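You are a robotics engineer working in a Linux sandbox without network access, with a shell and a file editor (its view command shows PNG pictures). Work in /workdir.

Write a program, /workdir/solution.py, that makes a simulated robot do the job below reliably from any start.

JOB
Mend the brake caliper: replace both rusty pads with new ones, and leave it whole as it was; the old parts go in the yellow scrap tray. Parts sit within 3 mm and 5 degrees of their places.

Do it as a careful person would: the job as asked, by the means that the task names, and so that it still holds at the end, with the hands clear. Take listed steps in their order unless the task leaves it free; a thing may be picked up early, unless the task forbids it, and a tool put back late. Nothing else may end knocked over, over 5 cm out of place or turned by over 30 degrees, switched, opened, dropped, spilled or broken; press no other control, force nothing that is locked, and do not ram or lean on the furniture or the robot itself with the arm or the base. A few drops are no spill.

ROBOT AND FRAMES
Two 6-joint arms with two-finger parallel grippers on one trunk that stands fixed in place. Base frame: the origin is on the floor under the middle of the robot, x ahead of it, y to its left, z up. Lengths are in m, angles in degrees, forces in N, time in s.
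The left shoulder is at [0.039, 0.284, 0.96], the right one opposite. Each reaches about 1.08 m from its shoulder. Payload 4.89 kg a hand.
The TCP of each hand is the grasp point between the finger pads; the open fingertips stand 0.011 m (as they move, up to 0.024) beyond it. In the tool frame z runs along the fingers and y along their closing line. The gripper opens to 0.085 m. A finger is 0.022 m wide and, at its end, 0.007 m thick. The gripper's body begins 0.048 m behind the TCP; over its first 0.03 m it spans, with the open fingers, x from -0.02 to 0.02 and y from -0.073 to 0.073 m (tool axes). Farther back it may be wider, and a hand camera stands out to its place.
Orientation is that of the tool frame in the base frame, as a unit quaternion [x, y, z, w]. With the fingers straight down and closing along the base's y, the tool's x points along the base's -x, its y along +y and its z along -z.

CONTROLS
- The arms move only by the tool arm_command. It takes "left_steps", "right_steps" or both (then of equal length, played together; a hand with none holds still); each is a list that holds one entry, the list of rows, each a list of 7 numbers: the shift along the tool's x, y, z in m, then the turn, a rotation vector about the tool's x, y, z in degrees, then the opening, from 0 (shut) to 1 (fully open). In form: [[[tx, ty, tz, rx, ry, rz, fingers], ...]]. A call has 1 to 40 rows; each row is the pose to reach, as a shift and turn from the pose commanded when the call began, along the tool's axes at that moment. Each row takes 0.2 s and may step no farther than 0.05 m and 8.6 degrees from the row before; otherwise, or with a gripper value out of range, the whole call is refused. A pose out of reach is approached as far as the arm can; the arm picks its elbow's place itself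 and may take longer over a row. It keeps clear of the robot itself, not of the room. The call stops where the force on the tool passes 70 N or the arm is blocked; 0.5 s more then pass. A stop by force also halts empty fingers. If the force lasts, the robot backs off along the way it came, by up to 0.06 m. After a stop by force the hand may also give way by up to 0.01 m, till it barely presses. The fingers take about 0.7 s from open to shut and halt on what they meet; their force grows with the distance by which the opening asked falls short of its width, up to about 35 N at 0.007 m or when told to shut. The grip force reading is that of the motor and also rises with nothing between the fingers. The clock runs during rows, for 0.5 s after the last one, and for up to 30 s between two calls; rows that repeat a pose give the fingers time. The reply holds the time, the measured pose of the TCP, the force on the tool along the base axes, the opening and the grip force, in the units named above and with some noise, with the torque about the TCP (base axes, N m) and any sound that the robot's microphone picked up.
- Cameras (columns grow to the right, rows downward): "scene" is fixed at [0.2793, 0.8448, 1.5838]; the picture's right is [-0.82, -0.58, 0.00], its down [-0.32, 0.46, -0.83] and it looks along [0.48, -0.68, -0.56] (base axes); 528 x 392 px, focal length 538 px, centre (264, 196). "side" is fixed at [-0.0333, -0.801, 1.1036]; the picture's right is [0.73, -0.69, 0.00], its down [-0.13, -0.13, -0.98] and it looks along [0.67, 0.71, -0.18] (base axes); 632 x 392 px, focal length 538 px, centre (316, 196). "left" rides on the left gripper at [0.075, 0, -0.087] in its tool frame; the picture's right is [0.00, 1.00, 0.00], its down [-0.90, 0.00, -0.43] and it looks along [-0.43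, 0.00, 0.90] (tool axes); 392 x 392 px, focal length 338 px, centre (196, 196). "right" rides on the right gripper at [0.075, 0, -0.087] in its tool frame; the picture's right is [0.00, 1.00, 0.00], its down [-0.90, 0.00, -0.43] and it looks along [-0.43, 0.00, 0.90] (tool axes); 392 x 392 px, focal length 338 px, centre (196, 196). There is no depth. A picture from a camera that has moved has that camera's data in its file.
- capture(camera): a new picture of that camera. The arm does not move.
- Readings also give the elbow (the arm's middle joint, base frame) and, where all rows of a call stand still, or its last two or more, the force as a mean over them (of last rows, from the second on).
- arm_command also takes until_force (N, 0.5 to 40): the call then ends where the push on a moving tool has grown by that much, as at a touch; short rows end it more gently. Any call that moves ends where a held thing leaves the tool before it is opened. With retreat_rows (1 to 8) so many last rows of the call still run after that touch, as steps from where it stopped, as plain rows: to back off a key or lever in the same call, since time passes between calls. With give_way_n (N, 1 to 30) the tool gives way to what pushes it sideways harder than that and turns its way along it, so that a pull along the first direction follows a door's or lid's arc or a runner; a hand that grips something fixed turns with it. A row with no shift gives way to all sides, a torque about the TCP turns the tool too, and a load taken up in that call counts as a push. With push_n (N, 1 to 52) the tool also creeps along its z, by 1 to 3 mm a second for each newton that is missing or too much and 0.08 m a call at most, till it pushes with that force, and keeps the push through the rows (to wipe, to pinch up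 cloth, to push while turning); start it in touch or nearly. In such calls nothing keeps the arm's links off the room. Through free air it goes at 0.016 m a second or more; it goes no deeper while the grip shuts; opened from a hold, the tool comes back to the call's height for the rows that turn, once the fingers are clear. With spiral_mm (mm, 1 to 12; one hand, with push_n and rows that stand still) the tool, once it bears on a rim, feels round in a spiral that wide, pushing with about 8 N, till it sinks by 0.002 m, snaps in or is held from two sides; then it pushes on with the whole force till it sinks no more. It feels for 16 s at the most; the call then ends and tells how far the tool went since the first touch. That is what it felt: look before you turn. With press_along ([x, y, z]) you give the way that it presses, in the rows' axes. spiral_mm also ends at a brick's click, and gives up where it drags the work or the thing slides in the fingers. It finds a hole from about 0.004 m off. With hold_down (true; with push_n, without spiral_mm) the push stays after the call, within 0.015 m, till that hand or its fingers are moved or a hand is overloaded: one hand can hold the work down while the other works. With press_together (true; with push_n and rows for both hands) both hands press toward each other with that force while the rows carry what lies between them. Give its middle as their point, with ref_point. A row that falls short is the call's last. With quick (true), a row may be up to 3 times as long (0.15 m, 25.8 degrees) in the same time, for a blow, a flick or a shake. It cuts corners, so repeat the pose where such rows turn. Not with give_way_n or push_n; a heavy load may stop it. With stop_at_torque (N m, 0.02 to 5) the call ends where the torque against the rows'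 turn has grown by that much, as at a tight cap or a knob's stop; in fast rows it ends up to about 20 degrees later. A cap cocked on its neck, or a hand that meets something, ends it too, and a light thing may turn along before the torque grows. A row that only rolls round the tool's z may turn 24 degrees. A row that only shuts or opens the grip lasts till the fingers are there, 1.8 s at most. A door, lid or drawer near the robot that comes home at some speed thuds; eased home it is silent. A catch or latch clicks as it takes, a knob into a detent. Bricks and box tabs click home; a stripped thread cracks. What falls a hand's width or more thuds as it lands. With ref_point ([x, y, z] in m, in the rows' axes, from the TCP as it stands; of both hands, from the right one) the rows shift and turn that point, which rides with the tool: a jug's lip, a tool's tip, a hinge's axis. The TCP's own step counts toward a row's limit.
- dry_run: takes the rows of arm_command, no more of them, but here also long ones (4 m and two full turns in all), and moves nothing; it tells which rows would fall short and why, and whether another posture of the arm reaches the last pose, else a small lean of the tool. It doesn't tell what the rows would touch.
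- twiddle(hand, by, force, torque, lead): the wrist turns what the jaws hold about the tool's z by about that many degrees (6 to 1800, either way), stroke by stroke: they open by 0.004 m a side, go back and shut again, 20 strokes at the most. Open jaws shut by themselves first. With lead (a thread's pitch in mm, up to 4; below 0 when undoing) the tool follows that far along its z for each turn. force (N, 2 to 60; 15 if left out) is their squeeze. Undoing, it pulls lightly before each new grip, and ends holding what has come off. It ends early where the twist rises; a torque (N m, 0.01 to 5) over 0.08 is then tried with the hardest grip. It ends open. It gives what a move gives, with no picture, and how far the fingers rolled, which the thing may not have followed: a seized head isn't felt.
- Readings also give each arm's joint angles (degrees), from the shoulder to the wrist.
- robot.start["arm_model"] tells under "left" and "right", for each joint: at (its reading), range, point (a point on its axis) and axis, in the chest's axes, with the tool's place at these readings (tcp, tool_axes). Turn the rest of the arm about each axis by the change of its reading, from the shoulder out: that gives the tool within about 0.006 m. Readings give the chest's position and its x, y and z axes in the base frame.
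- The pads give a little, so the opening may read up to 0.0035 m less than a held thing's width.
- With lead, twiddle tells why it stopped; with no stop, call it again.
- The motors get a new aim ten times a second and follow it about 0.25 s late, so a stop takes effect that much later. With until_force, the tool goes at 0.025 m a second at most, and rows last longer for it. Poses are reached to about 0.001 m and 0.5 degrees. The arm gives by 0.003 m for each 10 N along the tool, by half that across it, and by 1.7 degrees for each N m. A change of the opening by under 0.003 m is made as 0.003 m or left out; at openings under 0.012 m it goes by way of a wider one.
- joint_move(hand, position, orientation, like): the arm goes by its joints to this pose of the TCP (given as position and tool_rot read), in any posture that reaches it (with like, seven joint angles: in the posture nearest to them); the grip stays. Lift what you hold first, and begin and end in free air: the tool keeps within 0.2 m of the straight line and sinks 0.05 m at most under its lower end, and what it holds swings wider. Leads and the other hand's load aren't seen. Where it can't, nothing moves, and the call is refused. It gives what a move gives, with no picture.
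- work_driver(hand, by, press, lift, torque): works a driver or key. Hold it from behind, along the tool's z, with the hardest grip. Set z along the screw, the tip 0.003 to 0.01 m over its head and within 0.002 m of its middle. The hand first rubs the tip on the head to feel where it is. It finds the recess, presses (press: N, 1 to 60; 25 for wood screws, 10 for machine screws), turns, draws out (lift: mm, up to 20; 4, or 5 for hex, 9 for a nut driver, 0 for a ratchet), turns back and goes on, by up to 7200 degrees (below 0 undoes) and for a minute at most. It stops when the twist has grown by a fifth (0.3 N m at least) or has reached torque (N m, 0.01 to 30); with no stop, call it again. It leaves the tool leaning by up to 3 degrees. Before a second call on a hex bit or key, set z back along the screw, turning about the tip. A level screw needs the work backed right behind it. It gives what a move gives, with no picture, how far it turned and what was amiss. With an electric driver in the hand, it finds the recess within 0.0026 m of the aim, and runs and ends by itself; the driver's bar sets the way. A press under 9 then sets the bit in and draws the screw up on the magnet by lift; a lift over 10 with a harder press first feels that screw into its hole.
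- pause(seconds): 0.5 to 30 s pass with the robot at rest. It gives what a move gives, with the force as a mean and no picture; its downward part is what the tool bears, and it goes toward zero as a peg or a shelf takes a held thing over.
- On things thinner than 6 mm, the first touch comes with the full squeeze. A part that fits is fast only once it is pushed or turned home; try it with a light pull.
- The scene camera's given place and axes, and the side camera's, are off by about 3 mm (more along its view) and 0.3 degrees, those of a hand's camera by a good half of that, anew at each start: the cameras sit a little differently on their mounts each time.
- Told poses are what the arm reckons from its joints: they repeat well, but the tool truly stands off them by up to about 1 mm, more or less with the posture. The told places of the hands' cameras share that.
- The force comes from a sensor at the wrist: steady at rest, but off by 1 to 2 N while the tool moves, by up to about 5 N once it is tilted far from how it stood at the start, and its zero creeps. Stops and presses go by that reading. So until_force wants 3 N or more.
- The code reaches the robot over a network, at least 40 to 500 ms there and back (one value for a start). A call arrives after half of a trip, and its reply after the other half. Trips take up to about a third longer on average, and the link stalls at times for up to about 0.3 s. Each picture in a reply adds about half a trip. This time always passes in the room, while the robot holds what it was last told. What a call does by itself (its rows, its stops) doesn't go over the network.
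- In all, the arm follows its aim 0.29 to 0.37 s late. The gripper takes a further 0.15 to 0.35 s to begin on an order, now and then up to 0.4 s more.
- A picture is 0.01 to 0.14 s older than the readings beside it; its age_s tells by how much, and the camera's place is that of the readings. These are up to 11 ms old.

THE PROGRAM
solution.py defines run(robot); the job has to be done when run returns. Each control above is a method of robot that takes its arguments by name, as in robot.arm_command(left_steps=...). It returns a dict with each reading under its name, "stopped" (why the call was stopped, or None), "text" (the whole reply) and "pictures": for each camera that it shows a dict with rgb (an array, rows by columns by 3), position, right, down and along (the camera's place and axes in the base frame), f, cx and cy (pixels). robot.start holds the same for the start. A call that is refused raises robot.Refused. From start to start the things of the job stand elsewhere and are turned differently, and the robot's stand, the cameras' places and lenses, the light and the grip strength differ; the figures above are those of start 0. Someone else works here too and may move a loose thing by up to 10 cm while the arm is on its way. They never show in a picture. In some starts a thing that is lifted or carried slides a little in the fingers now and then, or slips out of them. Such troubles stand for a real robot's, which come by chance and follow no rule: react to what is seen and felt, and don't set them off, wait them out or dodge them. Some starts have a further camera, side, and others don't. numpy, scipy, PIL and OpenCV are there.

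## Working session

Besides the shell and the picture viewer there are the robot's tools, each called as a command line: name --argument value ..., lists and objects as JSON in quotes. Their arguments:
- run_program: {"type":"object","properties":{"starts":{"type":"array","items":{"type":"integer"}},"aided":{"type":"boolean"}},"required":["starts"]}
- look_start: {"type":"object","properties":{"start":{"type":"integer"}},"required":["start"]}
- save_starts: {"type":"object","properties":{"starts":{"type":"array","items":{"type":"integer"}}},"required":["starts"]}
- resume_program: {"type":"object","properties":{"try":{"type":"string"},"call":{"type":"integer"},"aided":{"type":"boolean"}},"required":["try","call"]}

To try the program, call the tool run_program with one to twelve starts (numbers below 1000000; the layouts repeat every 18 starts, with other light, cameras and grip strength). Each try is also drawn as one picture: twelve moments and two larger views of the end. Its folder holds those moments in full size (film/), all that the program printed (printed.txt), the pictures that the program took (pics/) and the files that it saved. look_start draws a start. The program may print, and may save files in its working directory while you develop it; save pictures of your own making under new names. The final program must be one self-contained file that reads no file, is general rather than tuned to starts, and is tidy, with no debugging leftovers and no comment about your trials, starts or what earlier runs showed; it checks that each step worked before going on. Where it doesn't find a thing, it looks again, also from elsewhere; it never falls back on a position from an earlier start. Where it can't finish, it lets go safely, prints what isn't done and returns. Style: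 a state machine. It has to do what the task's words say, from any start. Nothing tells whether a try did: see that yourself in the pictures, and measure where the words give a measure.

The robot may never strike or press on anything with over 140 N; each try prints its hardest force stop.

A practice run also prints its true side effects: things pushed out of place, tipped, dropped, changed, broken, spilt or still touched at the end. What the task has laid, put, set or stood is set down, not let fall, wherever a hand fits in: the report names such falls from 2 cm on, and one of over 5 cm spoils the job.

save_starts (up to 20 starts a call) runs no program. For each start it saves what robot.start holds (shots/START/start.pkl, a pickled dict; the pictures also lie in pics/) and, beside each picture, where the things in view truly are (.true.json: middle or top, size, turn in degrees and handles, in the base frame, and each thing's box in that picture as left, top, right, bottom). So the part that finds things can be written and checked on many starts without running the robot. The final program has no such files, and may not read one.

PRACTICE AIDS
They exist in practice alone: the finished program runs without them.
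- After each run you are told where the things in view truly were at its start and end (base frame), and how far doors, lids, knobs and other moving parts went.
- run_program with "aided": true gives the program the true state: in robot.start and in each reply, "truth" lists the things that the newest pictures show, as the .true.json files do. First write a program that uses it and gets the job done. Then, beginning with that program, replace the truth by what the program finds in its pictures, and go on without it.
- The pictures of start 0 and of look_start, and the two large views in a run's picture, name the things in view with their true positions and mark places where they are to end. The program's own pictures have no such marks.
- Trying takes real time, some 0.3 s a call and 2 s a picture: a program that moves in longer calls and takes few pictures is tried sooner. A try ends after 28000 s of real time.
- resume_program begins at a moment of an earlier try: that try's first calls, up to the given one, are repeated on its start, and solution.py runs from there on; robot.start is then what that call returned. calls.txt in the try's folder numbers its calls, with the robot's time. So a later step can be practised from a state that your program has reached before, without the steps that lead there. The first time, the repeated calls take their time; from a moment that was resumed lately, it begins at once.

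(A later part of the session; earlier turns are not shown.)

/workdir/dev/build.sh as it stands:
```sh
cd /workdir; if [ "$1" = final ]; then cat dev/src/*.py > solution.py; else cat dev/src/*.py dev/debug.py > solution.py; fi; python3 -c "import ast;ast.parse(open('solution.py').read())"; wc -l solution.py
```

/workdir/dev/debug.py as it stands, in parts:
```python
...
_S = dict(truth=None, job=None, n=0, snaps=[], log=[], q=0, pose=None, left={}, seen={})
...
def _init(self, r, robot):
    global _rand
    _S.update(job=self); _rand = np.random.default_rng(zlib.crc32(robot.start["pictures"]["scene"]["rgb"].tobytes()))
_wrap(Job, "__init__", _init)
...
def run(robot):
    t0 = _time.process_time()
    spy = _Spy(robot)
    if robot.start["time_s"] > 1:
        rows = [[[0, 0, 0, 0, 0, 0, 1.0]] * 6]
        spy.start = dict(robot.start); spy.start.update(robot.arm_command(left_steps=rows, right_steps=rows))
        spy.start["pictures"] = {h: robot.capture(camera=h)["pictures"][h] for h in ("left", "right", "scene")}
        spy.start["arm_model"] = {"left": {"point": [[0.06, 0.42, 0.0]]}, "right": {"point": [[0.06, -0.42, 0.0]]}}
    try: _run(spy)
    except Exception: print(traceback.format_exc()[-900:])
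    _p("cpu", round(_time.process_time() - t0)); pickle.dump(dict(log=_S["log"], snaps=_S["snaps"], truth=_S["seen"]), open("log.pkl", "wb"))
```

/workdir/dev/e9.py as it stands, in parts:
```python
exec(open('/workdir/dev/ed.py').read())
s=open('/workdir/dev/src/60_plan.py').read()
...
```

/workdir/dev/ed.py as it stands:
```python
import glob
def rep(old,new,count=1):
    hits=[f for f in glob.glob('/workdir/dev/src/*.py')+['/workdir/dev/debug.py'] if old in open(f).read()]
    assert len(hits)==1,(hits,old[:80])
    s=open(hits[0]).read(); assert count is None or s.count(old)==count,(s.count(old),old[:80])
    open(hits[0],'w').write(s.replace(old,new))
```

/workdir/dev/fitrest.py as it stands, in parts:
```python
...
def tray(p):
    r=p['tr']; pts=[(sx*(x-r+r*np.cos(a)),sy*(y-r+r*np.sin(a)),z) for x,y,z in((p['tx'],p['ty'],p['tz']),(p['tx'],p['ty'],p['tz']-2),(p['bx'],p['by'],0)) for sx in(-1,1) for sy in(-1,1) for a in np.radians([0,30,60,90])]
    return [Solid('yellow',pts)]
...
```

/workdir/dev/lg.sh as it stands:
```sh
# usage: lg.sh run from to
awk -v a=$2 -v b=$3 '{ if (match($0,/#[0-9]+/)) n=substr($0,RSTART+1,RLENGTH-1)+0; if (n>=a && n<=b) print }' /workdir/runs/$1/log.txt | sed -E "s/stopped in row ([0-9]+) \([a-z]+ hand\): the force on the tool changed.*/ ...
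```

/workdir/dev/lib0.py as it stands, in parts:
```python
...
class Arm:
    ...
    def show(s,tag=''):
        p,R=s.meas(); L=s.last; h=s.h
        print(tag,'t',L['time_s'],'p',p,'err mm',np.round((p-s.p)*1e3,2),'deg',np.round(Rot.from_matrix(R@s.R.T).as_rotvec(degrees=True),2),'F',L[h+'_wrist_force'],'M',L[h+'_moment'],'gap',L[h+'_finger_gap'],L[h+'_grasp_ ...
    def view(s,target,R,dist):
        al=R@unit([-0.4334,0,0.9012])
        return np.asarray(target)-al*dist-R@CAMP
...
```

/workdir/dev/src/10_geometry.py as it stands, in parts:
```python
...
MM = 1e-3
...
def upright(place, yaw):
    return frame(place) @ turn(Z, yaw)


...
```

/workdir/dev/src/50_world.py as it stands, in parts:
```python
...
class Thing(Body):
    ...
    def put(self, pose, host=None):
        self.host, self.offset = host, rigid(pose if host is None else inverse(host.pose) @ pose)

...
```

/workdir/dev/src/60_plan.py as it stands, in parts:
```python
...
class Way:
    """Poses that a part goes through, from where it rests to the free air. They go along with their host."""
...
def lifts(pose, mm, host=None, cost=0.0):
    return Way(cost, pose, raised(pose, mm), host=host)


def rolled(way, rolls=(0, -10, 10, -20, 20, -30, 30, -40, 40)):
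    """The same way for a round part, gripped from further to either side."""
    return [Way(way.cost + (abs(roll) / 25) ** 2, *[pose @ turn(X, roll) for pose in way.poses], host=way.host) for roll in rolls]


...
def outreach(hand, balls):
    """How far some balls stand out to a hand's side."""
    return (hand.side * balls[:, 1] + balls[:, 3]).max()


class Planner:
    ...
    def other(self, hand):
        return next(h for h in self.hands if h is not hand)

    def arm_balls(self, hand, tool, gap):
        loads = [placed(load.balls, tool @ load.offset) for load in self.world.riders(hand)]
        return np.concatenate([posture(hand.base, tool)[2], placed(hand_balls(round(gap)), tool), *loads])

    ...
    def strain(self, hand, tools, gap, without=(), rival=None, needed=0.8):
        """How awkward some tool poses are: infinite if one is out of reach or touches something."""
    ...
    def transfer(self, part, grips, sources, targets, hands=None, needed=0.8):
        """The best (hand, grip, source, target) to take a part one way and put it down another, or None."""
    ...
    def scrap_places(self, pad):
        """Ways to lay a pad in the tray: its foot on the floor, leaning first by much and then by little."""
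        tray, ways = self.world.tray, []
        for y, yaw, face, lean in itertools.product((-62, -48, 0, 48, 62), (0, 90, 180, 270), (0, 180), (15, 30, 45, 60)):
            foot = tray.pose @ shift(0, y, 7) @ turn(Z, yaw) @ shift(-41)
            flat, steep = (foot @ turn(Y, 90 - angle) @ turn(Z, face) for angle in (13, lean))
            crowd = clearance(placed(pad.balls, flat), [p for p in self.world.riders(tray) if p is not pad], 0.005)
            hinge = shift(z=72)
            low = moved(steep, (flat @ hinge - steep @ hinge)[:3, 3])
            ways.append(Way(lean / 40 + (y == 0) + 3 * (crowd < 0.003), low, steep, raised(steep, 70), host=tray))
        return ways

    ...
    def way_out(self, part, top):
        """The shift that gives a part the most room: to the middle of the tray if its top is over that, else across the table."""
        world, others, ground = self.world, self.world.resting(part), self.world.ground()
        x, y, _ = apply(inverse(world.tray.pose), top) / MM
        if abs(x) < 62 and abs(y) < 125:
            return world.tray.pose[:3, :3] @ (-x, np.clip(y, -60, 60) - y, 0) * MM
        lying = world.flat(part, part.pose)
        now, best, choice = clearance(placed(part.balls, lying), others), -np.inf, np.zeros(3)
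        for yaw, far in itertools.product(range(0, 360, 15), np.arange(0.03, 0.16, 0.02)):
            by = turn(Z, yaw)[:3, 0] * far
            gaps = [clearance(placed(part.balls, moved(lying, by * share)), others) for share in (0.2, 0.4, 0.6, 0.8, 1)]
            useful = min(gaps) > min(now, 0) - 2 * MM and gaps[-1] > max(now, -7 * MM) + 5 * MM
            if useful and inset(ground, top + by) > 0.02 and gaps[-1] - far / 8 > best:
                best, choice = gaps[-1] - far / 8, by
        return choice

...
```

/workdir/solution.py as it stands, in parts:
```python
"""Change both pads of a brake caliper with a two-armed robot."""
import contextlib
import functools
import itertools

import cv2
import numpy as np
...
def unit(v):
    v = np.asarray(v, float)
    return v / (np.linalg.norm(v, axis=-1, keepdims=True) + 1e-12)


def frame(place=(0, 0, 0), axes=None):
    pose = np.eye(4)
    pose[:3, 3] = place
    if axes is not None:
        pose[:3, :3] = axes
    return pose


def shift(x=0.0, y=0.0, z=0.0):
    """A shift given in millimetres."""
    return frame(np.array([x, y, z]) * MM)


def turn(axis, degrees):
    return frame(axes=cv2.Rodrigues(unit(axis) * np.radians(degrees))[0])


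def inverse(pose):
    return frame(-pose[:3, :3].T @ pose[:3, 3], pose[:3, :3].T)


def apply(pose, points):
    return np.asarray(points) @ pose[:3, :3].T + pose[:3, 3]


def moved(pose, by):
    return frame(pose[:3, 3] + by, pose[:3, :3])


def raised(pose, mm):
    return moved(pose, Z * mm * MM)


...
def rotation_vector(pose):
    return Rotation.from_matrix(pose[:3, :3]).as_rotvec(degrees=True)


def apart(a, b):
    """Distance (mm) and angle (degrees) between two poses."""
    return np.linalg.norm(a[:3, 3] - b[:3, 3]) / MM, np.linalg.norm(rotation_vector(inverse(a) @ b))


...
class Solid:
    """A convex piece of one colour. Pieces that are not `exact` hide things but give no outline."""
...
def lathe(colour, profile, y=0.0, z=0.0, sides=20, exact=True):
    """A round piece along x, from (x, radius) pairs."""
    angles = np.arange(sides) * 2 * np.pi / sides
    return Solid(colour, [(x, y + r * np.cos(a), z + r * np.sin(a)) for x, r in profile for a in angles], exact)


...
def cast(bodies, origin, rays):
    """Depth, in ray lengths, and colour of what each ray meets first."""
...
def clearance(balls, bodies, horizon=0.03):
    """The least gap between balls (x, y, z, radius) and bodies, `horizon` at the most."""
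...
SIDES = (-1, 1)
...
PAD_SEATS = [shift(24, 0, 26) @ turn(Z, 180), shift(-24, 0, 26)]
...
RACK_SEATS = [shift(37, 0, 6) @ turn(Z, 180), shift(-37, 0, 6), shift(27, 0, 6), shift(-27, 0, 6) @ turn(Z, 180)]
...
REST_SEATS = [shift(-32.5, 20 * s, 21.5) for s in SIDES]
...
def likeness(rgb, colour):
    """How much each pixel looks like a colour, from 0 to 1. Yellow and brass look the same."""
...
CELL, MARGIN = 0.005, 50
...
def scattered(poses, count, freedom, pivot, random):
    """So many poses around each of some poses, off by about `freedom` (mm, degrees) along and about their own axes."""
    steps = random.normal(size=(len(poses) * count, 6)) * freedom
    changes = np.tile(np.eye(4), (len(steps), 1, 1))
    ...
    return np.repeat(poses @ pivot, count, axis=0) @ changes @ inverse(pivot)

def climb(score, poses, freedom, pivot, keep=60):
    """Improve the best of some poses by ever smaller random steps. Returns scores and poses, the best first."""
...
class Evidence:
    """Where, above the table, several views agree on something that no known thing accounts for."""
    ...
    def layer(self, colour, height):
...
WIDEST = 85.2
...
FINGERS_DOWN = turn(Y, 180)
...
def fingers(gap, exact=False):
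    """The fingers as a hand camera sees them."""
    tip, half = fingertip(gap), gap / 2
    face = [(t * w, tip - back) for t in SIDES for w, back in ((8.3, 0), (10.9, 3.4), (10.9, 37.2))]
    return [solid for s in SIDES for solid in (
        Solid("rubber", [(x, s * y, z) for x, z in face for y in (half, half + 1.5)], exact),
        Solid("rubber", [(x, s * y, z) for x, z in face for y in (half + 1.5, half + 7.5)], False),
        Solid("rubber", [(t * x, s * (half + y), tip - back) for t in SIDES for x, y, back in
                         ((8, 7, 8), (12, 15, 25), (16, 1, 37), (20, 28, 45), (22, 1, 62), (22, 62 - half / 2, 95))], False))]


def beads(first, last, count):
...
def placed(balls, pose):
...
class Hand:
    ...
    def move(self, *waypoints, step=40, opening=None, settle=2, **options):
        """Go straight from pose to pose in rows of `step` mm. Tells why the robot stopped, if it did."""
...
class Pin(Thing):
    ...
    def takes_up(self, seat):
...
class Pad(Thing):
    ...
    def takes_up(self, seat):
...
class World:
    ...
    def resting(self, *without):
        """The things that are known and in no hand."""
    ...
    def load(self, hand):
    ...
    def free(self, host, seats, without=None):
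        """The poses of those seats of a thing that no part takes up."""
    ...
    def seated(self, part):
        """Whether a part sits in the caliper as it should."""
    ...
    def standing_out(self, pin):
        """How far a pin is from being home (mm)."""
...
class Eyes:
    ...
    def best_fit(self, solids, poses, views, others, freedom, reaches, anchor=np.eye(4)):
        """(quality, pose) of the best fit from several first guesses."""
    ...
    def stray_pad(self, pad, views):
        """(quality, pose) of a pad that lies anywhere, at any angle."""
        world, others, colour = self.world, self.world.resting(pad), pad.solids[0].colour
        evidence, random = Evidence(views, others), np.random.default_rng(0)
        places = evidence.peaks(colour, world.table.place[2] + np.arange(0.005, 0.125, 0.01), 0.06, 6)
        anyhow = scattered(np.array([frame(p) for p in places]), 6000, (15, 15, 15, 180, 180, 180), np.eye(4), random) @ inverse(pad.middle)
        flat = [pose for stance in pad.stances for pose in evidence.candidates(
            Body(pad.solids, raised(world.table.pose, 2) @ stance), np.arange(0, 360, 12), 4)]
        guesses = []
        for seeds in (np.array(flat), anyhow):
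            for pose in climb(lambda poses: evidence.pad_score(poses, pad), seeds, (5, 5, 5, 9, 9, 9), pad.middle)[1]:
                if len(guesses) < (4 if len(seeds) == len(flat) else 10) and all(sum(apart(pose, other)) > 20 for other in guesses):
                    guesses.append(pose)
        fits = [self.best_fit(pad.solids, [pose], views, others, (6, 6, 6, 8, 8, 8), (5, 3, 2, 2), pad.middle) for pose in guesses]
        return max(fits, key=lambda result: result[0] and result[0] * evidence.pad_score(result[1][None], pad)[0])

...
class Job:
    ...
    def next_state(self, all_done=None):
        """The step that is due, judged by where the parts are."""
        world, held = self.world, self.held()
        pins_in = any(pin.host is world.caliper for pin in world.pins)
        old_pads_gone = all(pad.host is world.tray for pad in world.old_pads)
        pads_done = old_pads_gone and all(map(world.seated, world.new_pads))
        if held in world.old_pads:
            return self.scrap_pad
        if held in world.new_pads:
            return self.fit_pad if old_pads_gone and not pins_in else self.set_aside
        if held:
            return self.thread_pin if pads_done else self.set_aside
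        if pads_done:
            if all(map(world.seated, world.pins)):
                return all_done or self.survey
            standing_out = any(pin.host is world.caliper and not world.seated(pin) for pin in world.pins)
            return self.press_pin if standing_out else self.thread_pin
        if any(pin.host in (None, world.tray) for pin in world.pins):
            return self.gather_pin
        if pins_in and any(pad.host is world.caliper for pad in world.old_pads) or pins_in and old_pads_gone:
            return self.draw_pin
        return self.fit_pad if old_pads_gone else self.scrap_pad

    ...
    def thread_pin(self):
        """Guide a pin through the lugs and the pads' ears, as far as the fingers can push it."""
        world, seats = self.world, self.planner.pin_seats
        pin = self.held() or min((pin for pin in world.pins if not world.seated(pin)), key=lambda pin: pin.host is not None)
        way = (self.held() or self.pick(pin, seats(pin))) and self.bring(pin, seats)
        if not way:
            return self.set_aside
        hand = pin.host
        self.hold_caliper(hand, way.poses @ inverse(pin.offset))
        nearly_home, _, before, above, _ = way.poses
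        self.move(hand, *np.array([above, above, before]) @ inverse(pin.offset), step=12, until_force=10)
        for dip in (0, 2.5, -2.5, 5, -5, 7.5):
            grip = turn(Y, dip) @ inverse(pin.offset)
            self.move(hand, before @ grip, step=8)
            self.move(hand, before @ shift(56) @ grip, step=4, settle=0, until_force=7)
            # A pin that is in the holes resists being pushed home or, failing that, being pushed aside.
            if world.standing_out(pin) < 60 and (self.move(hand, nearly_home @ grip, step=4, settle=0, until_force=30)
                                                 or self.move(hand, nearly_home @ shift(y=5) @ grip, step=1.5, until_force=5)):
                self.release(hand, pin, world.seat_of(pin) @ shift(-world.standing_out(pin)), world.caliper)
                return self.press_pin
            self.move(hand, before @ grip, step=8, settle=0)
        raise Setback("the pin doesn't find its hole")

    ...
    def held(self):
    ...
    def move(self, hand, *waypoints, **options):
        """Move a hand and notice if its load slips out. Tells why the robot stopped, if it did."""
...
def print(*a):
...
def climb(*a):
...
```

```bash
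cd /workdir; python3 - <<'EOF'
exec(open('/workdir/dev/ed.py').read())
rep("gaps[-1] > max(now, -7 * MM) + 5 * MM","gaps[-1] > max(now, -8 * MM) + 4 * MM")
rep('''        spy.start["pictures"] = {h: robot.capture(camera=h)["pictures"][h] for h in ("left", "right", "scene")}
''','''        shots = {h: robot.capture(camera=h) for h in ("left", "right", "scene")}
        spy.start["pictures"] = {h: o["pictures"][h] for h, o in shots.items()}
        _S["cal"] = next(t for o in shots.values() for t in o["truth"] if t["name"] == "red caliper" and "centre" in t)
''')
rep('''    _S.update(job=self);''','''    if "cal" in _S: self.world.caliper.put(upright((*_S["cal"]["centre"][:2], 0.74), _S["cal"]["yaw"] + 90))
    _S.update(job=self);''')
EOF
bash dev/build.sh
```

```text
1935 solution.py
```

resume_program --try "019_start336" --call 171 --aided true

```text
start 336: the program ran to its end; ended at 1205 s after 284 calls; force stops 0; side effects: bp worn1 was dropped, not set down; picture: runs/024_start336/film.png
truly, at the start (base frame, m): red caliper middle [0.897, -0.107, 0.784], turned -98.0 degrees; new blue pad middle [0.842, 0.14, 0.787], turned -90.0 degrees; new blue pad middle [0.778, 0.14, 0.787], turned 90.0 degrees; pad pin middle [0.893, -0.08, 0.82], turned -98.0 degrees; pad pin middle [0.886, -0.131, 0.82], turned -98.0 degrees; rusty pad middle [0.919, -0.11, 0.807], turned -98.0 degrees; rusty pad middle [0.875, -0.104, 0.807], turned 82.0 degrees; scrap top [0.703, -0.08, 0.744], turned -90.0 degrees; yellow scrap tray middle [0.703, -0.08, 0.754], turned -90.0 degrees
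truly, at the end (base frame, m): red caliper middle [0.898, -0.107, 0.784], turned -98.0 degrees; new blue pad middle [0.916, -0.109, 0.807], turned -98.0 degrees; new blue pad middle [0.878, -0.105, 0.807], turned 82.0 degrees; pad pin middle [0.894, -0.08, 0.82], turned -98.0 degrees; pad pin middle [0.887, -0.132, 0.82], turned -98.0 degrees; rusty pad middle [0.702, -0.033, 0.748], turned -91.0 degrees; rusty pad middle [0.702, -0.14, 0.748], turned -178.0 degrees; scrap top [0.702, -0.08, 0.744], turned -90.0 degrees
#43 gather_pin: the pin isn't where it should be
#78 fit_pad: the new pad was hemmed in
#126 fit_pad: the new pad slipped out of the fingers
#169 set_aside: the new pad has no good place as it is held
#280 Both pads are changed.
```

```bash
cd /workdir; bash dev/lg.sh 024_start336 28 200 150 | grep -E "==|seek|took|!!|push_n|hand |see .*pad|release|left the" | grep -v "see pad rack" | head -70
```

```text
 #30 seek rusty pad q0.43 c0.47 FAILED 13s
 #40 seek rusty pad q0.40 c0.54 err [1.9 -1.3 -1.4] yaw 174.2/-81 tilt 87.0/88 in None [720.9 -77.9 762.4] [68. -72. 85.6] 17s
 #40 seek rusty pad q0.79 c0.29 err [-1. -0.7 0.2] yaw -165.2/-89 tilt 90.5/90 in tray [1.4 -100.8 11.7] [-70.2 70.3 72.2] 17s
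 #40 seek new pad q0.59 c0.36 err [1.6 0.8 -0. ] yaw 69.1/-24 tilt 89.1/91 in None [771.6 -47.6 765.5] [108.7 -2.9 102.5] 17s
== #40 gather_pin cpu 124
!! #43 gather_pin: the pin isn't where it should be
 #58 seek pin q0.54 err [-0.4 -0.3 1.1] yaw -0.4/0 tilt 0.0/90 in pin rest [-38.1 20.4 21.5] [0. 0. 0.] 2s
== #58 scrap_pad cpu 143
 #62 see rusty pad q0.67 err [0.1 -0.9 -0.9] yaw 177.6/-81 tilt 87.3/88 in None [721.5 -78.5 760.9] [66.3 -74.8 87.1]
 took rusty pad right tip [-2.9 0. 74.6] t75 cam [0.3 -0. -1. ] gap 24.0
 #68 hand rusty pad q0.62 tip [-2.2 0.2 73.9] t74.6 err [-0.9 -0.3 0.3] yaw 177.6/0 tilt 74.7/75
 release at [-1. -0.1 0.2]
 #73 see rusty pad q0.54 err [-1.3 -0.5 1.3] yaw 18.3/-1 tilt 90.6/90 in tray [-40.6 48.3 5.8] [127.4 -0.6 126. ]
== #73 fit_pad cpu 146
 #77 663s r {'push_n': 8} F[-1. -5.5 8.2] gap 0.0 
!! #78 fit_pad: the new pad was hemmed in
 #92 seek new pad q0.71 c0.47 err [4. 0.6 -0.9] yaw 154.9/-17 tilt 81.8/81 in None [775.1 12.8 747.1] [109.1 -14.1 125.5] 7s
== #92 fit_pad cpu 163
 #95 see new pad q0.72 err [-0.2 0.2 0.2] yaw 167.4/-17 tilt 80.7/81 in None [777.1 13.1 742.3] [108.1 -16.3 127.4]
 took new pad left tip [-5. 0. 75.9] t90 cam [-0. 0. -1.] gap 24.0
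 #101 hand new pad q0.54 tip [-2.5 0.6 75.8] t90.2 err [-0.1 -0.8 0. ] yaw 114.8/120 tilt 90.4/90
 release at [0.4 0. 0. ]
 #105 see new pad q0.72 err [-0. 0.2 0.8] yaw 131.1/120 tilt 90.1/90 in table [956. 149.1 2. ] [-47.1 -80.9 -47. ]
== #105 fit_pad cpu 174
 #107 see new pad q0.92 err [-0.1 -0.1 -0.3] yaw 109.5/120 tilt 90.1/90 in table [956.3 148. 1.9] [-47.1 -80.8 -47. ]
 took new pad left tip [2.7 -0. 66.3] t62 cam [0.5 -0. -0.9] gap 24.0
 #113 hand new pad q0.77 tip [9.9 0.3 71.4] t20.7 err [-1.4 0.3 -1. ] yaw -179.5/1 tilt 41.4/41
 #115 hand new pad q0.90 tip [9. -0.1 71.8] t20.7 err [-1.7 0.2 -1.4] yaw 179.4/0 tilt 0.3/1
 release at [-1.4 0.2 -0.3]
 #119 see new pad q0.84 err [-1.6 -0.4 -1.6] yaw -180.0/0 tilt 0.8/0 in pad rack [-27. 0.1 5.5] [-1.2 0. -179.9]
== #119 fit_pad cpu 185
 #123 see new pad q0.88 err [-2.1 -0.1 -0.5] yaw 179.9/0 tilt 1.0/0 in pad rack [38.5 0.8 6.7] [1.4 -0. 180. ]
 took new pad right tip [-4.1 0. 69.9] t28 cam [0.9 -0. -0.5] gap 24.0
 #126 808s r {uf15} F[2.1 -2.2 -2.3] gap 0.0 stopped in row 7 (right hand): the held thing left the tool; the comma
!! #126 fit_pad: the new pad slipped out of the fingers
 #141 seek new pad q0.66 err [-1.3 1.3 -0.7] yaw -179.7/0 tilt 0.4/0 in pad rack [37.3 0. 6.1] [0.5 -0. 179.9] 0s
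== #141 fit_pad cpu 193
 #145 see new pad q0.93 err [-2.1 -0.6 -0.4] yaw 180.0/0 tilt 0.9/0 in pad rack [37.7 1.9 6.3] [1.3 -0.1 179.6]
 took new pad right tip [-4.1 0. 69.9] t28 cam [0.9 -0. -0.5] gap 24.0
 #151 hand new pad q0.89 tip [-5. 0.1 69.4] t26.4 err [-2. -0.2 -0.1] yaw 172.1/-8 tilt 1.3/1
 release at [-0.5 0. -0.7]
 #156 see new pad q0.85 err [-1.9 -0.2 -0.4] yaw 172.1/-8 tilt 0.7/0 in caliper [24. 0.2 25.2] [-1.1 -0.1 -179.9]
== #156 fit_pad cpu 195
 #160 see new pad q0.75 err [-0.8 -0.7 -1.7] yaw 179.8/0 tilt 0.3/0 in pad rack [-28.7 1.4 5. ] [-0.5 0.1 179.4]
 took new pad left tip [2.5 -0. 67.5] t15 cam [1. -0. 0.3] gap 24.0
 #166 hand new pad q0.43 tip [2.8 0.1 70.3] t16.8 err [-1. 0.3 -2. ] yaw 0.6/-179 tilt 1.8/1
 release at [0. 0. 0.]
!! #169 set_aside: the new pad has no good place as it is held
 #185 seek new pad q0.64 err [-0.2 0.7 -0.3] yaw 0.1/-180 tilt 0.1/0 in pad rack [-37.3 -0.4 6.1] [0.1 -0. -0. ] 0s
== #185 fit_pad cpu 213
 #189 see new pad q0.95 err [1.7 0.5 -0.6] yaw 0.4/-180 tilt 0.5/0 in pad rack [-35.8 -0.6 5.8] [0.2 0.4 0.2]
 took new pad right tip [4.1 0. 69.9] t28 cam [-0.9 0. -0.5] gap 24.0
 #195 hand new pad q0.92 tip [4.6 -0.4 69.8] t27.6 err [1.6 0.6 -0.2] yaw -7.5/173 tilt 0.8/1
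 release at [0.4 -0.9 -0.6]
 #200 see new pad q0.75 err [1.8 0.8 -0.2] yaw -8.0/172 tilt 0.3/0 in caliper [-24. -0.4 25.2] [0.2 0.2 -0. ]
== #200 thread_pin cpu 214
```

```bash
cd /workdir; cp -r dev/src dev/src_v6; awk 'length > 120 {f=FILENAME; sub(/.*\//,"",f); print substr(f,1,2)":"FNR":"$0}' dev/src/*.py
```

```text
20:24:PIN = [lathe("brass", [(-10, 5.9), (-9, 6.8), (9, 6.8), (10, 5.9)]), lathe("steel", [(10, 2.5), (97, 2.5), (102, 0.6)], sides=8)]
20:27:# Till it is so far out of the caliper, a pin sits tight. Once it is loose, its head sags, which makes it look further out.
30:121:        depth, colour = cast([body, *others, *view.robot], view.origin, view.rays(pixels[keep] + offset * normals[keep]))
30:191:            step[free] -= np.linalg.solve(weighted @ slopes + np.diag(stiffness), weighted @ miss + stiffness * step[free])
35:6:GROUND = np.stack(np.meshgrid(np.arange(0.35, 1.35, CELL), np.arange(-0.7, 0.7, CELL), [0.0], indexing="ij"), -1)[:, :, 0]
35:7:LOOKALIKES = {"brass": ("yellow", "wood"), "new brass": ("brass",), "rust": ("red", "wood"), "wood": ("yellow", "brass")}
35:32:    changes[:, :3, :3], changes[:, :3, 3] = Rotation.from_rotvec(steps[:, 3:], degrees=True).as_matrix(), steps[:, :3] * MM
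35:62:            self.scenery[view] = np.minimum(depth, 9).astype(np.float32).reshape(pixels.shape[:2]), colour.reshape(pixels.shape[:2])
35:66:            self.masks[view, colours] = cv2.dilate(np.isin(self.scenery[view][1], colours).astype(np.float32), np.ones((3, 3)))
35:70:        """The pixels of some points, and how far each is neither hidden nor in front of a known thing of some colours."""
35:87:        patch, around = (np.array([cv2.GaussianBlur(self.layer(colour, height), (0, 0), size / CELL * blur) for height in heights])
35:139:        """At stations along pins: how far each is in sight, its colours, how much they stand out, and how new they are."""
35:156:            sums[0] += (seen * (np.tanh(6 * contrast) * likeness(colours, "brass")).mean(2)) @ np.where(on_head, 1, -0.6)
40:24:                         ((8, 7, 8), (12, 15, 25), (16, 1, 37), (20, 28, 45), (22, 1, 62), (22, 62 - half / 2, 95))], False))]
40:39:        balls += [beads((x, s * (half + 3.5), tip - 3.5, 3.5), (x, s * (half + 3.5), tip - 34, 3.5), 6) for x in (-7.4, 0, 7.4)]
40:67:    links = [(base + offset, elbow + offset, 0.062, 6), (elbow, end, 0.047, 10), (end - 0.2 * offset, end + offset, 0.046, 4),
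40:68:             (end + offset - 0.025 * link, wrist, 0.046, 4), (wrist - 0.025 * pose[:3, 2], wrist + 0.07 * pose[:3, 2], 0.045, 3)]
45:42:            rows = [[*map(float, s[:3, 3]), *map(float, rotation_vector(s)), min(1.0, self.opening / 85)] for s in shifts]
50:89:        return [host.pose @ seat for seat in seats if not any(part.takes_up(seat) for part in riders)] if host.known else []
60:17:    rim = np.concatenate([beads(a, b, 30) for a, b in itertools.combinations(apply(tool, fingers(Pad.width)[0].points), 2)]) / MM
60:33:          for side in (0, 180) for tilt in (50, 62, 75, 90, 105, 118, 130) for depth in (10.5, 5, 1.2) for spin in (0, 180)]}
60:75:    return [Way(way.cost + (abs(roll) / 25) ** 2, *[pose @ turn(X, roll) for pose in way.poses], host=way.host) for roll in rolls]
60:92:        self.lanes = {hand: max(abs(hand.base[1]) + 0.17, outreach(hand, self.arm_balls(hand, hand.pose, WIDEST)) + 0.02)
60:109:        balls = np.concatenate([balls, arm + (0, 0, 0, 0.012)] + ([] if load is None else [placed(load.balls, tool @ load.offset)]))
60:182:        ways = [lifts(seat, 75, world.caliper, k / 2) for k, seat in enumerate(world.free(world.caliper, PAD_SEATS, pad))]
60:192:            return [w for seat in world.free(world.rest, REST_SEATS, part) for w in rolled(lifts(seat, 70, world.rest), (0, -12, 12))]
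60:193:        ways = [lifts(seat, 50, world.rack) for seat in world.free(world.rack, RACK_SEATS, part) if part in world.new_pads]
60:223:                        ways.append(lifts(raised(pose, drop), 60, None, 3 + 5 * np.linalg.norm(place - world.caliper.place) + drop / 20))
60:230:        for y, yaw, face, lean in itertools.product((-62, -48, 0, 48, 62), (0, 90, 180, 270), (0, 180), (15, 30, 45, 60)):
60:243:        spots = [(x, 57.5 * s, 68) for s in SIDES for x in (0, -22, 22)] + [(x, 85 * s, 9) for s in SIDES for x in (0, -45)]
60:244:        for spot, swing, tilt, spin in itertools.product(spots, range(-60, 61, 20), (15, 28, 38, 46, 54), (0, 90, -90, 180)):
60:258:        """The shift that gives a part the most room: to the middle of the tray if its top is over that, else across the table."""
60:267:            gaps = [clearance(placed(part.balls, moved(lying, by * share)), others) for share in (0.2, 0.4, 0.6, 0.8, 1)]
60:281:                if self.strain(hand, [raised(moved(tool, by * share), 3) for share in (0, 0.5, 1)], 0, (part,)) < np.inf:
60:298:            back, aside = unit((hand.base - end[:3, 3]) * (1, 1, 0)), unit((end - self.other(hand).pose)[:3, 3] * (1, 1, 0))
60:299:            stops += [moved(end, unit(way) * far) for way in (Z, -end[:3, 2], Z + 2 * back, Z + 2 * aside) for far in (0.03, 0.09, 0.2)]
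60:318:                > min(margin, *[max(room, -60) + growth * apart(pose, end)[0] for end, room in tight]) for pose in poses[::-1])
70:42:            scores, poses = climb(Evidence([view], [world.table, *others]).pin_score, seeds, np.divide(freedom, 3), thing.middle, 6)
70:60:            quality, pose = self.best_fit(PIN[:1], [part.pose], [view], self.world.resting(), (0, 0, 1.5, 0, 0, 0), (12, 5, 2))
70:94:        """(quality, pose) of a pin that lies anywhere: from its brass head, or in the tray, where that doesn't stand out."""
70:98:        turns = np.array([turn(Z, yaw) @ turn(Y, dip) for yaw in range(0, 360, 3) for dip in (3, -6, 12, -16, 24, -30, 45)])
70:99:        floor = apply(world.tray.pose, np.array(list(itertools.product(range(-48, 49, 6), range(-108, 109, 6), [11.5]))) * MM)
70:100:        seeds = [np.array([frame(p) for p in places])[:, None] @ spins for places, spins in ((heads, turns), (floor, turns[::7]))]
70:101:        results = [climb(evidence.pin_score, poses.reshape(-1, 4, 4), (3, 2.5, 2.5, 0, 3, 3), np.eye(4), 40) for poses in seeds]
70:110:        anyhow = scattered(np.array([frame(p) for p in places]), 6000, (15, 15, 15, 180, 180, 180), np.eye(4), random) @ inverse(pad.middle)
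70:116:                if len(guesses) < (4 if len(seeds) == len(flat) else 10) and all(sum(apart(pose, other)) > 20 for other in guesses):
70:118:        fits = [self.best_fit(pad.solids, [pose], views, others, (6, 6, 6, 8, 8, 8), (5, 3, 2, 2), pad.middle) for pose in guesses]
80:122:        self.move(hand, raised(way.poses[0], -4) @ inverse(part.offset), step=4, until_force=3 if isinstance(part, Pin) else 6)
80:143:        pad = self.held() or min((pad for pad in world.new_pads if not world.seated(pad)), key=lambda pad: pad.host is world.rack)
80:162:        pin = self.held() or min((pin for pin in world.pins if not world.seated(pin)), key=lambda pin: pin.host is not None)
80:176:                                                 or self.move(hand, nearly_home @ shift(y=5) @ grip, step=1.5, until_force=5)):
80:272:            goal = upright(hand.base + (ahead, -inwards * hand.side, up), -swing * hand.side) @ turn(Y, -tilt) @ FINGERS_DOWN
80:290:        """Go to a part, measure it and return the tool's pose to grip it. For a pin in the caliper, the other hand holds that."""
80:320:        direct = planner.transfer(part, firm, sources, targets) or any_grip and planner.transfer(part, every, sources, targets)
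80:327:        if self.move(hand, *[moved(start, by) for by in (way.poses[1:] - way.poses[0])[:, :3, 3]], step=5, settle=0, until_force=15):
80:347:        """Carry a part till it hovers, measured in the fingers, at a place that is measured too. None if the grip suits none."""
80:376:            self.move(hand, raised(hand.pose, -self.planner.height(hand.pose, hand.gap, load) / MM - 3), step=8, until_force=5)
80:381:        """Press the caliper down with the other hand, clear of a worker that has it in view and will go through `tools`."""
80:391:        if not self.move(hand, raised(caliper.pose @ tool, -10), step=4, until_force=5) or apart(hand.pose, caliper.pose @ tool)[0] > 7:
```

```bash
cd /workdir; cat > dev/e10.py <<'EOF'
import glob
F={f.split('/')[-1][:2]:f for f in glob.glob('/workdir/dev/src/*.py')}
T={k:open(f).read().split('\n') for k,f in F.items()}
def L(key,text,span=1):
    k,n=key.split(':'); n=int(n)-1
    assert any(len(l)>120 for l in T[k][n:n+span]),key
    T[k][n]=text.strip('\n')
    for i in range(1,span): T[k][n+i]=None
L('20:24','''
PIN = [lathe("brass", [(-10, 5.9), (-9, 6.8), (9, 6.8), (10, 5.9)]),
       lathe("steel", [(10, 2.5), (97, 2.5), (102, 0.6)], sides=8)]''')
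L('20:27','''
# Till it is so far out of the caliper, a pin sits tight. Once it is loose, its head sags and looks further out.''')
L('30:121','''
        rays = view.rays(pixels[keep] + offset * normals[keep])
        depth, colour = cast([body, *others, *view.robot], view.origin, rays)''')
L('30:191','''
            pull = weighted @ miss + stiffness * step[free]
            step[free] -= np.linalg.solve(weighted @ slopes + np.diag(stiffness), pull)''')
L('35:6','''
GROUND = np.array([[(x, y, 0) for y in np.arange(-0.7, 0.7, CELL)] for x in np.arange(0.35, 1.35, CELL)])''')
L('35:7','''
LOOKALIKES = {"brass": ("yellow", "wood"), "new brass": ("brass",),
              "rust": ("red", "wood"), "wood": ("yellow", "brass")}''')
L('35:32','''
    changes[:, :3, :3] = Rotation.from_rotvec(steps[:, 3:], degrees=True).as_matrix()
    changes[:, :3, 3] = steps[:, :3] * MM''')
L('35:62','''
            shape = pixels.shape[:2]
            self.scenery[view] = np.minimum(depth, 9).astype(np.float32).reshape(shape), colour.reshape(shape)''')
L('35:66','''
            mask = np.isin(self.scenery[view][1], colours).astype(np.float32)
            self.masks[view, colours] = cv2.dilate(mask, np.ones((3, 3)))''')
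L('35:70','''
        """The pixels of some points, and how far each is neither hidden nor before a known thing of some colours."""''')
L('35:87','''
        layers = [self.layer(colour, height) for height in heights]
        patch, around = (np.array([cv2.GaussianBlur(layer, (0, 0), size / CELL * blur) for layer in layers])''')
L('35:139','''
        """At stations along pins: how far each is in sight, its colours, how they stand out, and how new they are."""''')
L('35:156','''
            brassy = (np.tanh(6 * contrast) * likeness(colours, "brass")).mean(2)
            sums[0] += (seen * brassy) @ np.where(on_head, 1, -0.6)''')
s='\n'.join(T['40'][22:24]); assert 'for x, y, back in' in s
L('40:23','''
        Solid("rubber", [(t * x, s * (half + y), tip - back) for t in SIDES for x, y, back in linkage], False))]''',2)
i=next(i for i,l in enumerate(T['40']) if l and l.startswith('    face = [')); T['40'][i]+='\n    linkage = (8, 7, 8), (12, 15, 25), (16, 1, 37), (20, 28, 45), (22, 1, 62), (22, 62 - half / 2, 95)'
L('40:39','''
        balls += [beads((x, s * (half + 3.5), tip - 3.5, 3.5), (x, s * (half + 3.5), tip - 34, 3.5), 6)
                  for x in (-7.4, 0, 7.4)]''')
L('40:67','''
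    links = [(base + offset, elbow + offset, 0.062, 6), (elbow, end, 0.047, 10),
             (end - 0.2 * offset, end + offset, 0.046, 4), (end + offset - 0.025 * link, wrist, 0.046, 4),
             (wrist - 0.025 * pose[:3, 2], wrist + 0.07 * pose[:3, 2], 0.045, 3)]''',2)
L('45:42','''
            rows = [np.r_[s[:3, 3], rotation_vector(s), min(1, self.opening / 85)].tolist() for s in shifts]''')
L('50:89','''
        return [host.pose @ seat for seat in seats if host.known and not any(part.takes_up(seat) for part in riders)]''')
L('60:17','''
    corners = apply(tool, fingers(Pad.width)[0].points) / MM
    rim = np.concatenate([beads(a, b, 30) for a, b in itertools.combinations(corners, 2)])''')
L('60:33','''
          for side in (0, 180) for tilt in (50, 62, 75, 90, 105, 118, 130)
          for depth in (10.5, 5, 1.2) for spin in (0, 180)]}''')
L('60:75','''
    return [Way(way.cost + (roll / 25) ** 2, *way.poses @ turn(X, roll), host=way.host) for roll in rolls]''')
L('60:92','''
        self.lanes = {hand: max(abs(hand.base[1]) + 0.17,
                                outreach(hand, self.arm_balls(hand, hand.pose, WIDEST)) + 0.02) for hand in hands}''',2)
L('60:109','''
        carried = [] if load is None else [placed(load.balls, tool @ load.offset)]
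        balls = np.concatenate([balls, arm + (0, 0, 0, 0.012), *carried])''')
L('60:182','''
        seats = world.free(world.caliper, PAD_SEATS, pad)
        ways = [lifts(seat, 75, world.caliper, k / 2) for k, seat in enumerate(seats)]''')
L('60:192','''
            seats = world.free(world.rest, REST_SEATS, part)
            return [way for seat in seats for way in rolled(lifts(seat, 70, world.rest), (0, -12, 12))]''')
L('60:193','''
        seats = world.free(world.rack, RACK_SEATS, part) if part in world.new_pads else []
        ways = [lifts(seat, 50, world.rack) for seat in seats]''')
L('60:223','''
                        cost = 3 + 5 * np.linalg.norm(place - world.caliper.place) + drop / 20
                        ways.append(lifts(raised(pose, drop), 60, None, cost))''')
L('60:230','''
        for y, yaw, face, lean in itertools.product((-62, -48, 0, 48, 62), range(0, 360, 90), (0, 180), LEANS):''')
L('60:243','''
        spots = [(x, 57.5 * s, 68) for s in SIDES for x in (0, -22, 22)]
        spots += [(x, 85 * s, 9) for s in SIDES for x in (0, -45)]''')
L('60:244','''
        swings, tilts, spins = range(-60, 61, 20), (15, 28, 38, 46, 54), (0, 90, -90, 180)
        for spot, swing, tilt, spin in itertools.product(spots, swings, tilts, spins):''')
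L('60:258','''
        """The shift that gives a part the most room: to the tray's middle if it is over that, else across the table."""''')
L('60:267','''
            gaps = [clearance(placed(part.balls, moved(lying, by * k / 5)), others) for k in range(1, 6)]''')
L('60:281','''
                tools = [raised(moved(tool, by * share), 3) for share in (0, 0.5, 1)]
                if self.strain(hand, tools, 0, (part,)) < np.inf:''')
L('60:298','''
            back = unit((hand.base - end[:3, 3]) * (1, 1, 0))
            aside = unit((end - self.other(hand).pose)[:3, 3] * (1, 1, 0))''')
L('60:299','''
            stops += [moved(end, unit(way) * far)
                      for way in (Z, -end[:3, 2], Z + 2 * back, Z + 2 * aside) for far in (0.03, 0.09, 0.2)]''')
L('60:318','''
                > min(margin, *[max(room, -60) + growth * apart(pose, end)[0] for end, room in tight])
                for pose in poses[::-1])''')
L('70:42','''
            score = Evidence([view], [world.table, *others]).pin_score
            scores, poses = climb(score, seeds, np.divide(freedom, 3), thing.middle, 6)''')
L('70:60','''
            quality, pose = self.best_fit(PIN[:1], [part.pose], [view], self.world.resting(), (0, 0, 1.5, 0, 0, 0),
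                                          (12, 5, 2))''')
L('70:94','''
        """(quality, pose) of a pin that lies anywhere: by its brass head, or in the tray, where brass doesn't show."""''')
L('70:98','''
        turns = np.array([turn(Z, yaw) @ turn(Y, dip)
                          for yaw in range(0, 360, 3) for dip in (3, -6, 12, -16, 24, -30, 45)])''')
L('70:99','''
        floor = apply(world.tray.pose, MM * np.array([(x, y, 11.5) for x in range(-48, 49, 6)
                                                      for y in range(-108, 109, 6)]))''')
L('70:100','''
        results = []
        for places, spins in ((heads, turns), (floor, turns[::7])):
            seeds = np.concatenate([frame(place) @ spins for place in places])
            results.append(climb(evidence.pin_score, seeds, (3, 2.5, 2.5, 0, 3, 3), np.eye(4), 40))''',2)
L('70:110','''
        middles = scattered(np.array([frame(p) for p in places]), 6000, (15, 15, 15, 180, 180, 180), np.eye(4), random)''')
L('70:116','''
                if len(guesses) < most and all(sum(apart(pose, other)) > 20 for other in guesses):''')
i=T['70'].index('        for seeds in (np.array(flat), anyhow):'); T['70'][i]='        for seeds, most in ((np.array(flat), 4), (middles @ inverse(pad.middle), 10)):'
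L('70:118','''
        fits = [self.best_fit(pad.solids, [pose], views, others, (6, 6, 6, 8, 8, 8), (5, 3, 2, 2), pad.middle)
                for pose in guesses]''')
L('80:122','''
        touch = 3 if isinstance(part, Pin) else 6
        self.move(hand, raised(way.poses[0], -4) @ inverse(part.offset), step=4, until_force=touch)''')
L('80:143','''
        pad = self.held() or min((pad for pad in world.new_pads if not world.seated(pad)),
                                 key=lambda pad: pad.host is world.rack)''')
L('80:162','''
        pin = self.held() or min((pin for pin in world.pins if not world.seated(pin)),
                                 key=lambda pin: pin.host is not None)''')
L('80:175','''
            if world.standing_out(pin) < 60 and (
                    self.move(hand, nearly_home @ grip, step=4, settle=0, until_force=30)
                    or self.move(hand, nearly_home @ shift(y=5) @ grip, step=1.5, until_force=5)):''',2)
L('80:272','''
            place = hand.base + (ahead, -inwards * hand.side, up)
            goal = upright(place, -swing * hand.side) @ turn(Y, -tilt) @ FINGERS_DOWN''')
L('80:290','''
        """Go to a part, measure it and return the tool's pose to grip it. For a threaded pin, hold the caliper."""''')
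L('80:320','''
        direct = planner.transfer(part, firm, sources, targets)
        if any_grip and not direct:
            direct = planner.transfer(part, every, sources, targets)''')
L('80:327','''
        lift = [moved(start, by) for by in (way.poses[1:] - way.poses[0])[:, :3, 3]]
        if self.move(hand, *lift, step=5, settle=0, until_force=15):''')
L('80:347','''
        """Carry a part till it hovers at its place, with both measured. None if the grip suits no place."""''')
L('80:376','''
            height = self.planner.height(hand.pose, hand.gap, load) / MM
            self.move(hand, raised(hand.pose, -height - 3), step=8, until_force=5)''')
L('80:381','''
        """Press the caliper down with the other hand, clear of a worker that sees it and will go through `tools`."""''')
L('80:391','''
        touched = self.move(hand, raised(caliper.pose @ tool, -10), step=4, until_force=5)
        if not touched or apart(hand.pose, caliper.pose @ tool)[0] > 7:''')
for k,f in F.items(): open(f,'w').write('\n'.join(l for l in T[k] if l is not None))
exec(open('/workdir/dev/ed.py').read())
rep('''        tray, ways = self.world.tray, []
        for y, yaw, face, lean in itertools.product((-62, -48, 0, 48, 62), range(0, 360, 90), (0, 180), LEANS):''','''        tray, ways, leans = self.world.tray, [], (15, 30, 45, 60)
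        for y, yaw, face, lean in itertools.product((-62, -48, 0, 48, 62), (0, 90, 180, 270), (0, 180), leans):''')
rep('''        if pins_in and any(pad.host is world.caliper for pad in world.old_pads) or pins_in and old_pads_gone:''','''        if pins_in and (old_pads_gone or any(pad.host is world.caliper for pad in world.old_pads)):''')
rep('''"""Change both pads of a brake caliper with a two-armed robot."""''','''"""Change both pads of a brake caliper with a two-armed robot.

The hand cameras find every thing by fitting its model to the pictures. While one hand holds the caliper down, the
other draws the two pins. The rusty pads go in the scrap tray, the new ones in the caliper, and the pins back into
their holes. Each step is checked; if one fails, the robot looks over the table again and goes on from what it sees.
"""''')
EOF
python3 dev/e10.py && bash dev/build.sh final && awk 'length > 120 {print FNR": "length}' solution.py; diff <(cat dev/src_v6/60_plan.py) dev/src/60_plan.py | head -70; python3 - <<'EOF'
import numpy as np
A={};B={}
import glob
exec(''.join(open(f).read() for f in sorted(glob.glob('/workdir/dev/src_v6/*.py'))),A); exec(open('/workdir/solution.py').read(),B)
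print(np.abs(A['GROUND']-B['GROUND']).max(),A['GROUND'].shape,B['GROUND'].shape, B['GROUND'].dtype)
print(max(np.abs(a[1]-b[1]).max() for a,b in zip(A['ROUGH_GRIPS'][A['Pad']],B['ROUGH_GRIPS'][B['Pad']])))
print(max(np.abs(a.points-b.points).max() for a,b in zip(A['fingers'](30),B['fingers'](30))))
EOF
```

```text
1854 solution.py
17c17,18
<     rim = np.concatenate([beads(a, b, 30) for a, b in itertools.combinations(apply(tool, fingers(Pad.width)[0].points), 2)]) / MM
---
>     corners = apply(tool, fingers(Pad.width)[0].points) / MM
>     rim = np.concatenate([beads(a, b, 30) for a, b in itertools.combinations(corners, 2)])
33c34,35
<           for side in (0, 180) for tilt in (50, 62, 75, 90, 105, 118, 130) for depth in (10.5, 5, 1.2) for spin in (0, 180)]}
---
>           for side in (0, 180) for tilt in (50, 62, 75, 90, 105, 118, 130)
>           for depth in (10.5, 5, 1.2) for spin in (0, 180)]}
75c77
<     return [Way(way.cost + (abs(roll) / 25) ** 2, *[pose @ turn(X, roll) for pose in way.poses], host=way.host) for roll in rolls]
---
>     return [Way(way.cost + (roll / 25) ** 2, *way.poses @ turn(X, roll), host=way.host) for roll in rolls]
92,93c94,95
<         self.lanes = {hand: max(abs(hand.base[1]) + 0.17, outreach(hand, self.arm_balls(hand, hand.pose, WIDEST)) + 0.02)
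<                       for hand in hands}
---
>         self.lanes = {hand: max(abs(hand.base[1]) + 0.17,
>                                 outreach(hand, self.arm_balls(hand, hand.pose, WIDEST)) + 0.02) for hand in hands}
109c111,112
<         balls = np.concatenate([balls, arm + (0, 0, 0, 0.012)] + ([] if load is None else [placed(load.balls, tool @ load.offset)]))
---
>         carried = [] if load is None else [placed(load.balls, tool @ load.offset)]
>         balls = np.concatenate([balls, arm + (0, 0, 0, 0.012), *carried])
182c185,186
<         ways = [lifts(seat, 75, world.caliper, k / 2) for k, seat in enumerate(world.free(world.caliper, PAD_SEATS, pad))]
---
>         seats = world.free(world.caliper, PAD_SEATS, pad)
>         ways = [lifts(seat, 75, world.caliper, k / 2) for k, seat in enumerate(seats)]
192,193c196,199
<             return [w for seat in world.free(world.rest, REST_SEATS, part) for w in rolled(lifts(seat, 70, world.rest), (0, -12, 12))]
<         ways = [lifts(seat, 50, world.rack) for seat in world.free(world.rack, RACK_SEATS, part) if part in world.new_pads]
---
>             seats = world.free(world.rest, REST_SEATS, part)
>             return [way for seat in seats for way in rolled(lifts(seat, 70, world.rest), (0, -12, 12))]
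>         seats = world.free(world.rack, RACK_SEATS, part) if part in world.new_pads else []
>         ways = [lifts(seat, 50, world.rack) for seat in seats]
223c229,230
<                         ways.append(lifts(raised(pose, drop), 60, None, 3 + 5 * np.linalg.norm(place - world.caliper.place) + drop / 20))
---
>                         cost = 3 + 5 * np.linalg.norm(place - world.caliper.place) + drop / 20
>                         ways.append(lifts(raised(pose, drop), 60, None, cost))
229,230c236,237
<         tray, ways = self.world.tray, []
<         for y, yaw, face, lean in itertools.product((-62, -48, 0, 48, 62), (0, 90, 180, 270), (0, 180), (15, 30, 45, 60)):
---
>         tray, ways, leans = self.world.tray, [], (15, 30, 45, 60)
>         for y, yaw, face, lean in itertools.product((-62, -48, 0, 48, 62), (0, 90, 180, 270), (0, 180), leans):
243,244c250,253
<         spots = [(x, 57.5 * s, 68) for s in SIDES for x in (0, -22, 22)] + [(x, 85 * s, 9) for s in SIDES for x in (0, -45)]
<         for spot, swing, tilt, spin in itertools.product(spots, range(-60, 61, 20), (15, 28, 38, 46, 54), (0, 90, -90, 180)):
---
>         spots = [(x, 57.5 * s, 68) for s in SIDES for x in (0, -22, 22)]
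>         spots += [(x, 85 * s, 9) for s in SIDES for x in (0, -45)]
>         swings, tilts, spins = range(-60, 61, 20), (15, 28, 38, 46, 54), (0, 90, -90, 180)
>         for spot, swing, tilt, spin in itertools.product(spots, swings, tilts, spins):
258c267
<         """The shift that gives a part the most room: to the middle of the tray if its top is over that, else across the table."""
---
>         """The shift that gives a part the most room: to the tray's middle if it is over that, else across the table."""
267c276
<             gaps = [clearance(placed(part.balls, moved(lying, by * share)), others) for share in (0.2, 0.4, 0.6, 0.8, 1)]
---
>             gaps = [clearance(placed(part.balls, moved(lying, by * k / 5)), others) for k in range(1, 6)]
281c290,291
<                 if self.strain(hand, [raised(moved(tool, by * share), 3) for share in (0, 0.5, 1)], 0, (part,)) < np.inf:
---
>                 tools = [raised(moved(tool, by * share), 3) for share in (0, 0.5, 1)]
>                 if self.strain(hand, tools, 0, (part,)) < np.inf:
0.0 (200, 280, 3) (200, 280, 3) float64
3.469446951953614e-18
0.0
```

```bash
cd /workdir; sed -i 's/^DROPS = .*/DROPS = 0.4/' dev/debug.py; bash dev/build.sh; grep -n "^DROPS\|^MOVES" solution.py
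```

```text
1981 solution.py
1860:DROPS = 0.4
1861:MOVES = 0.0
```

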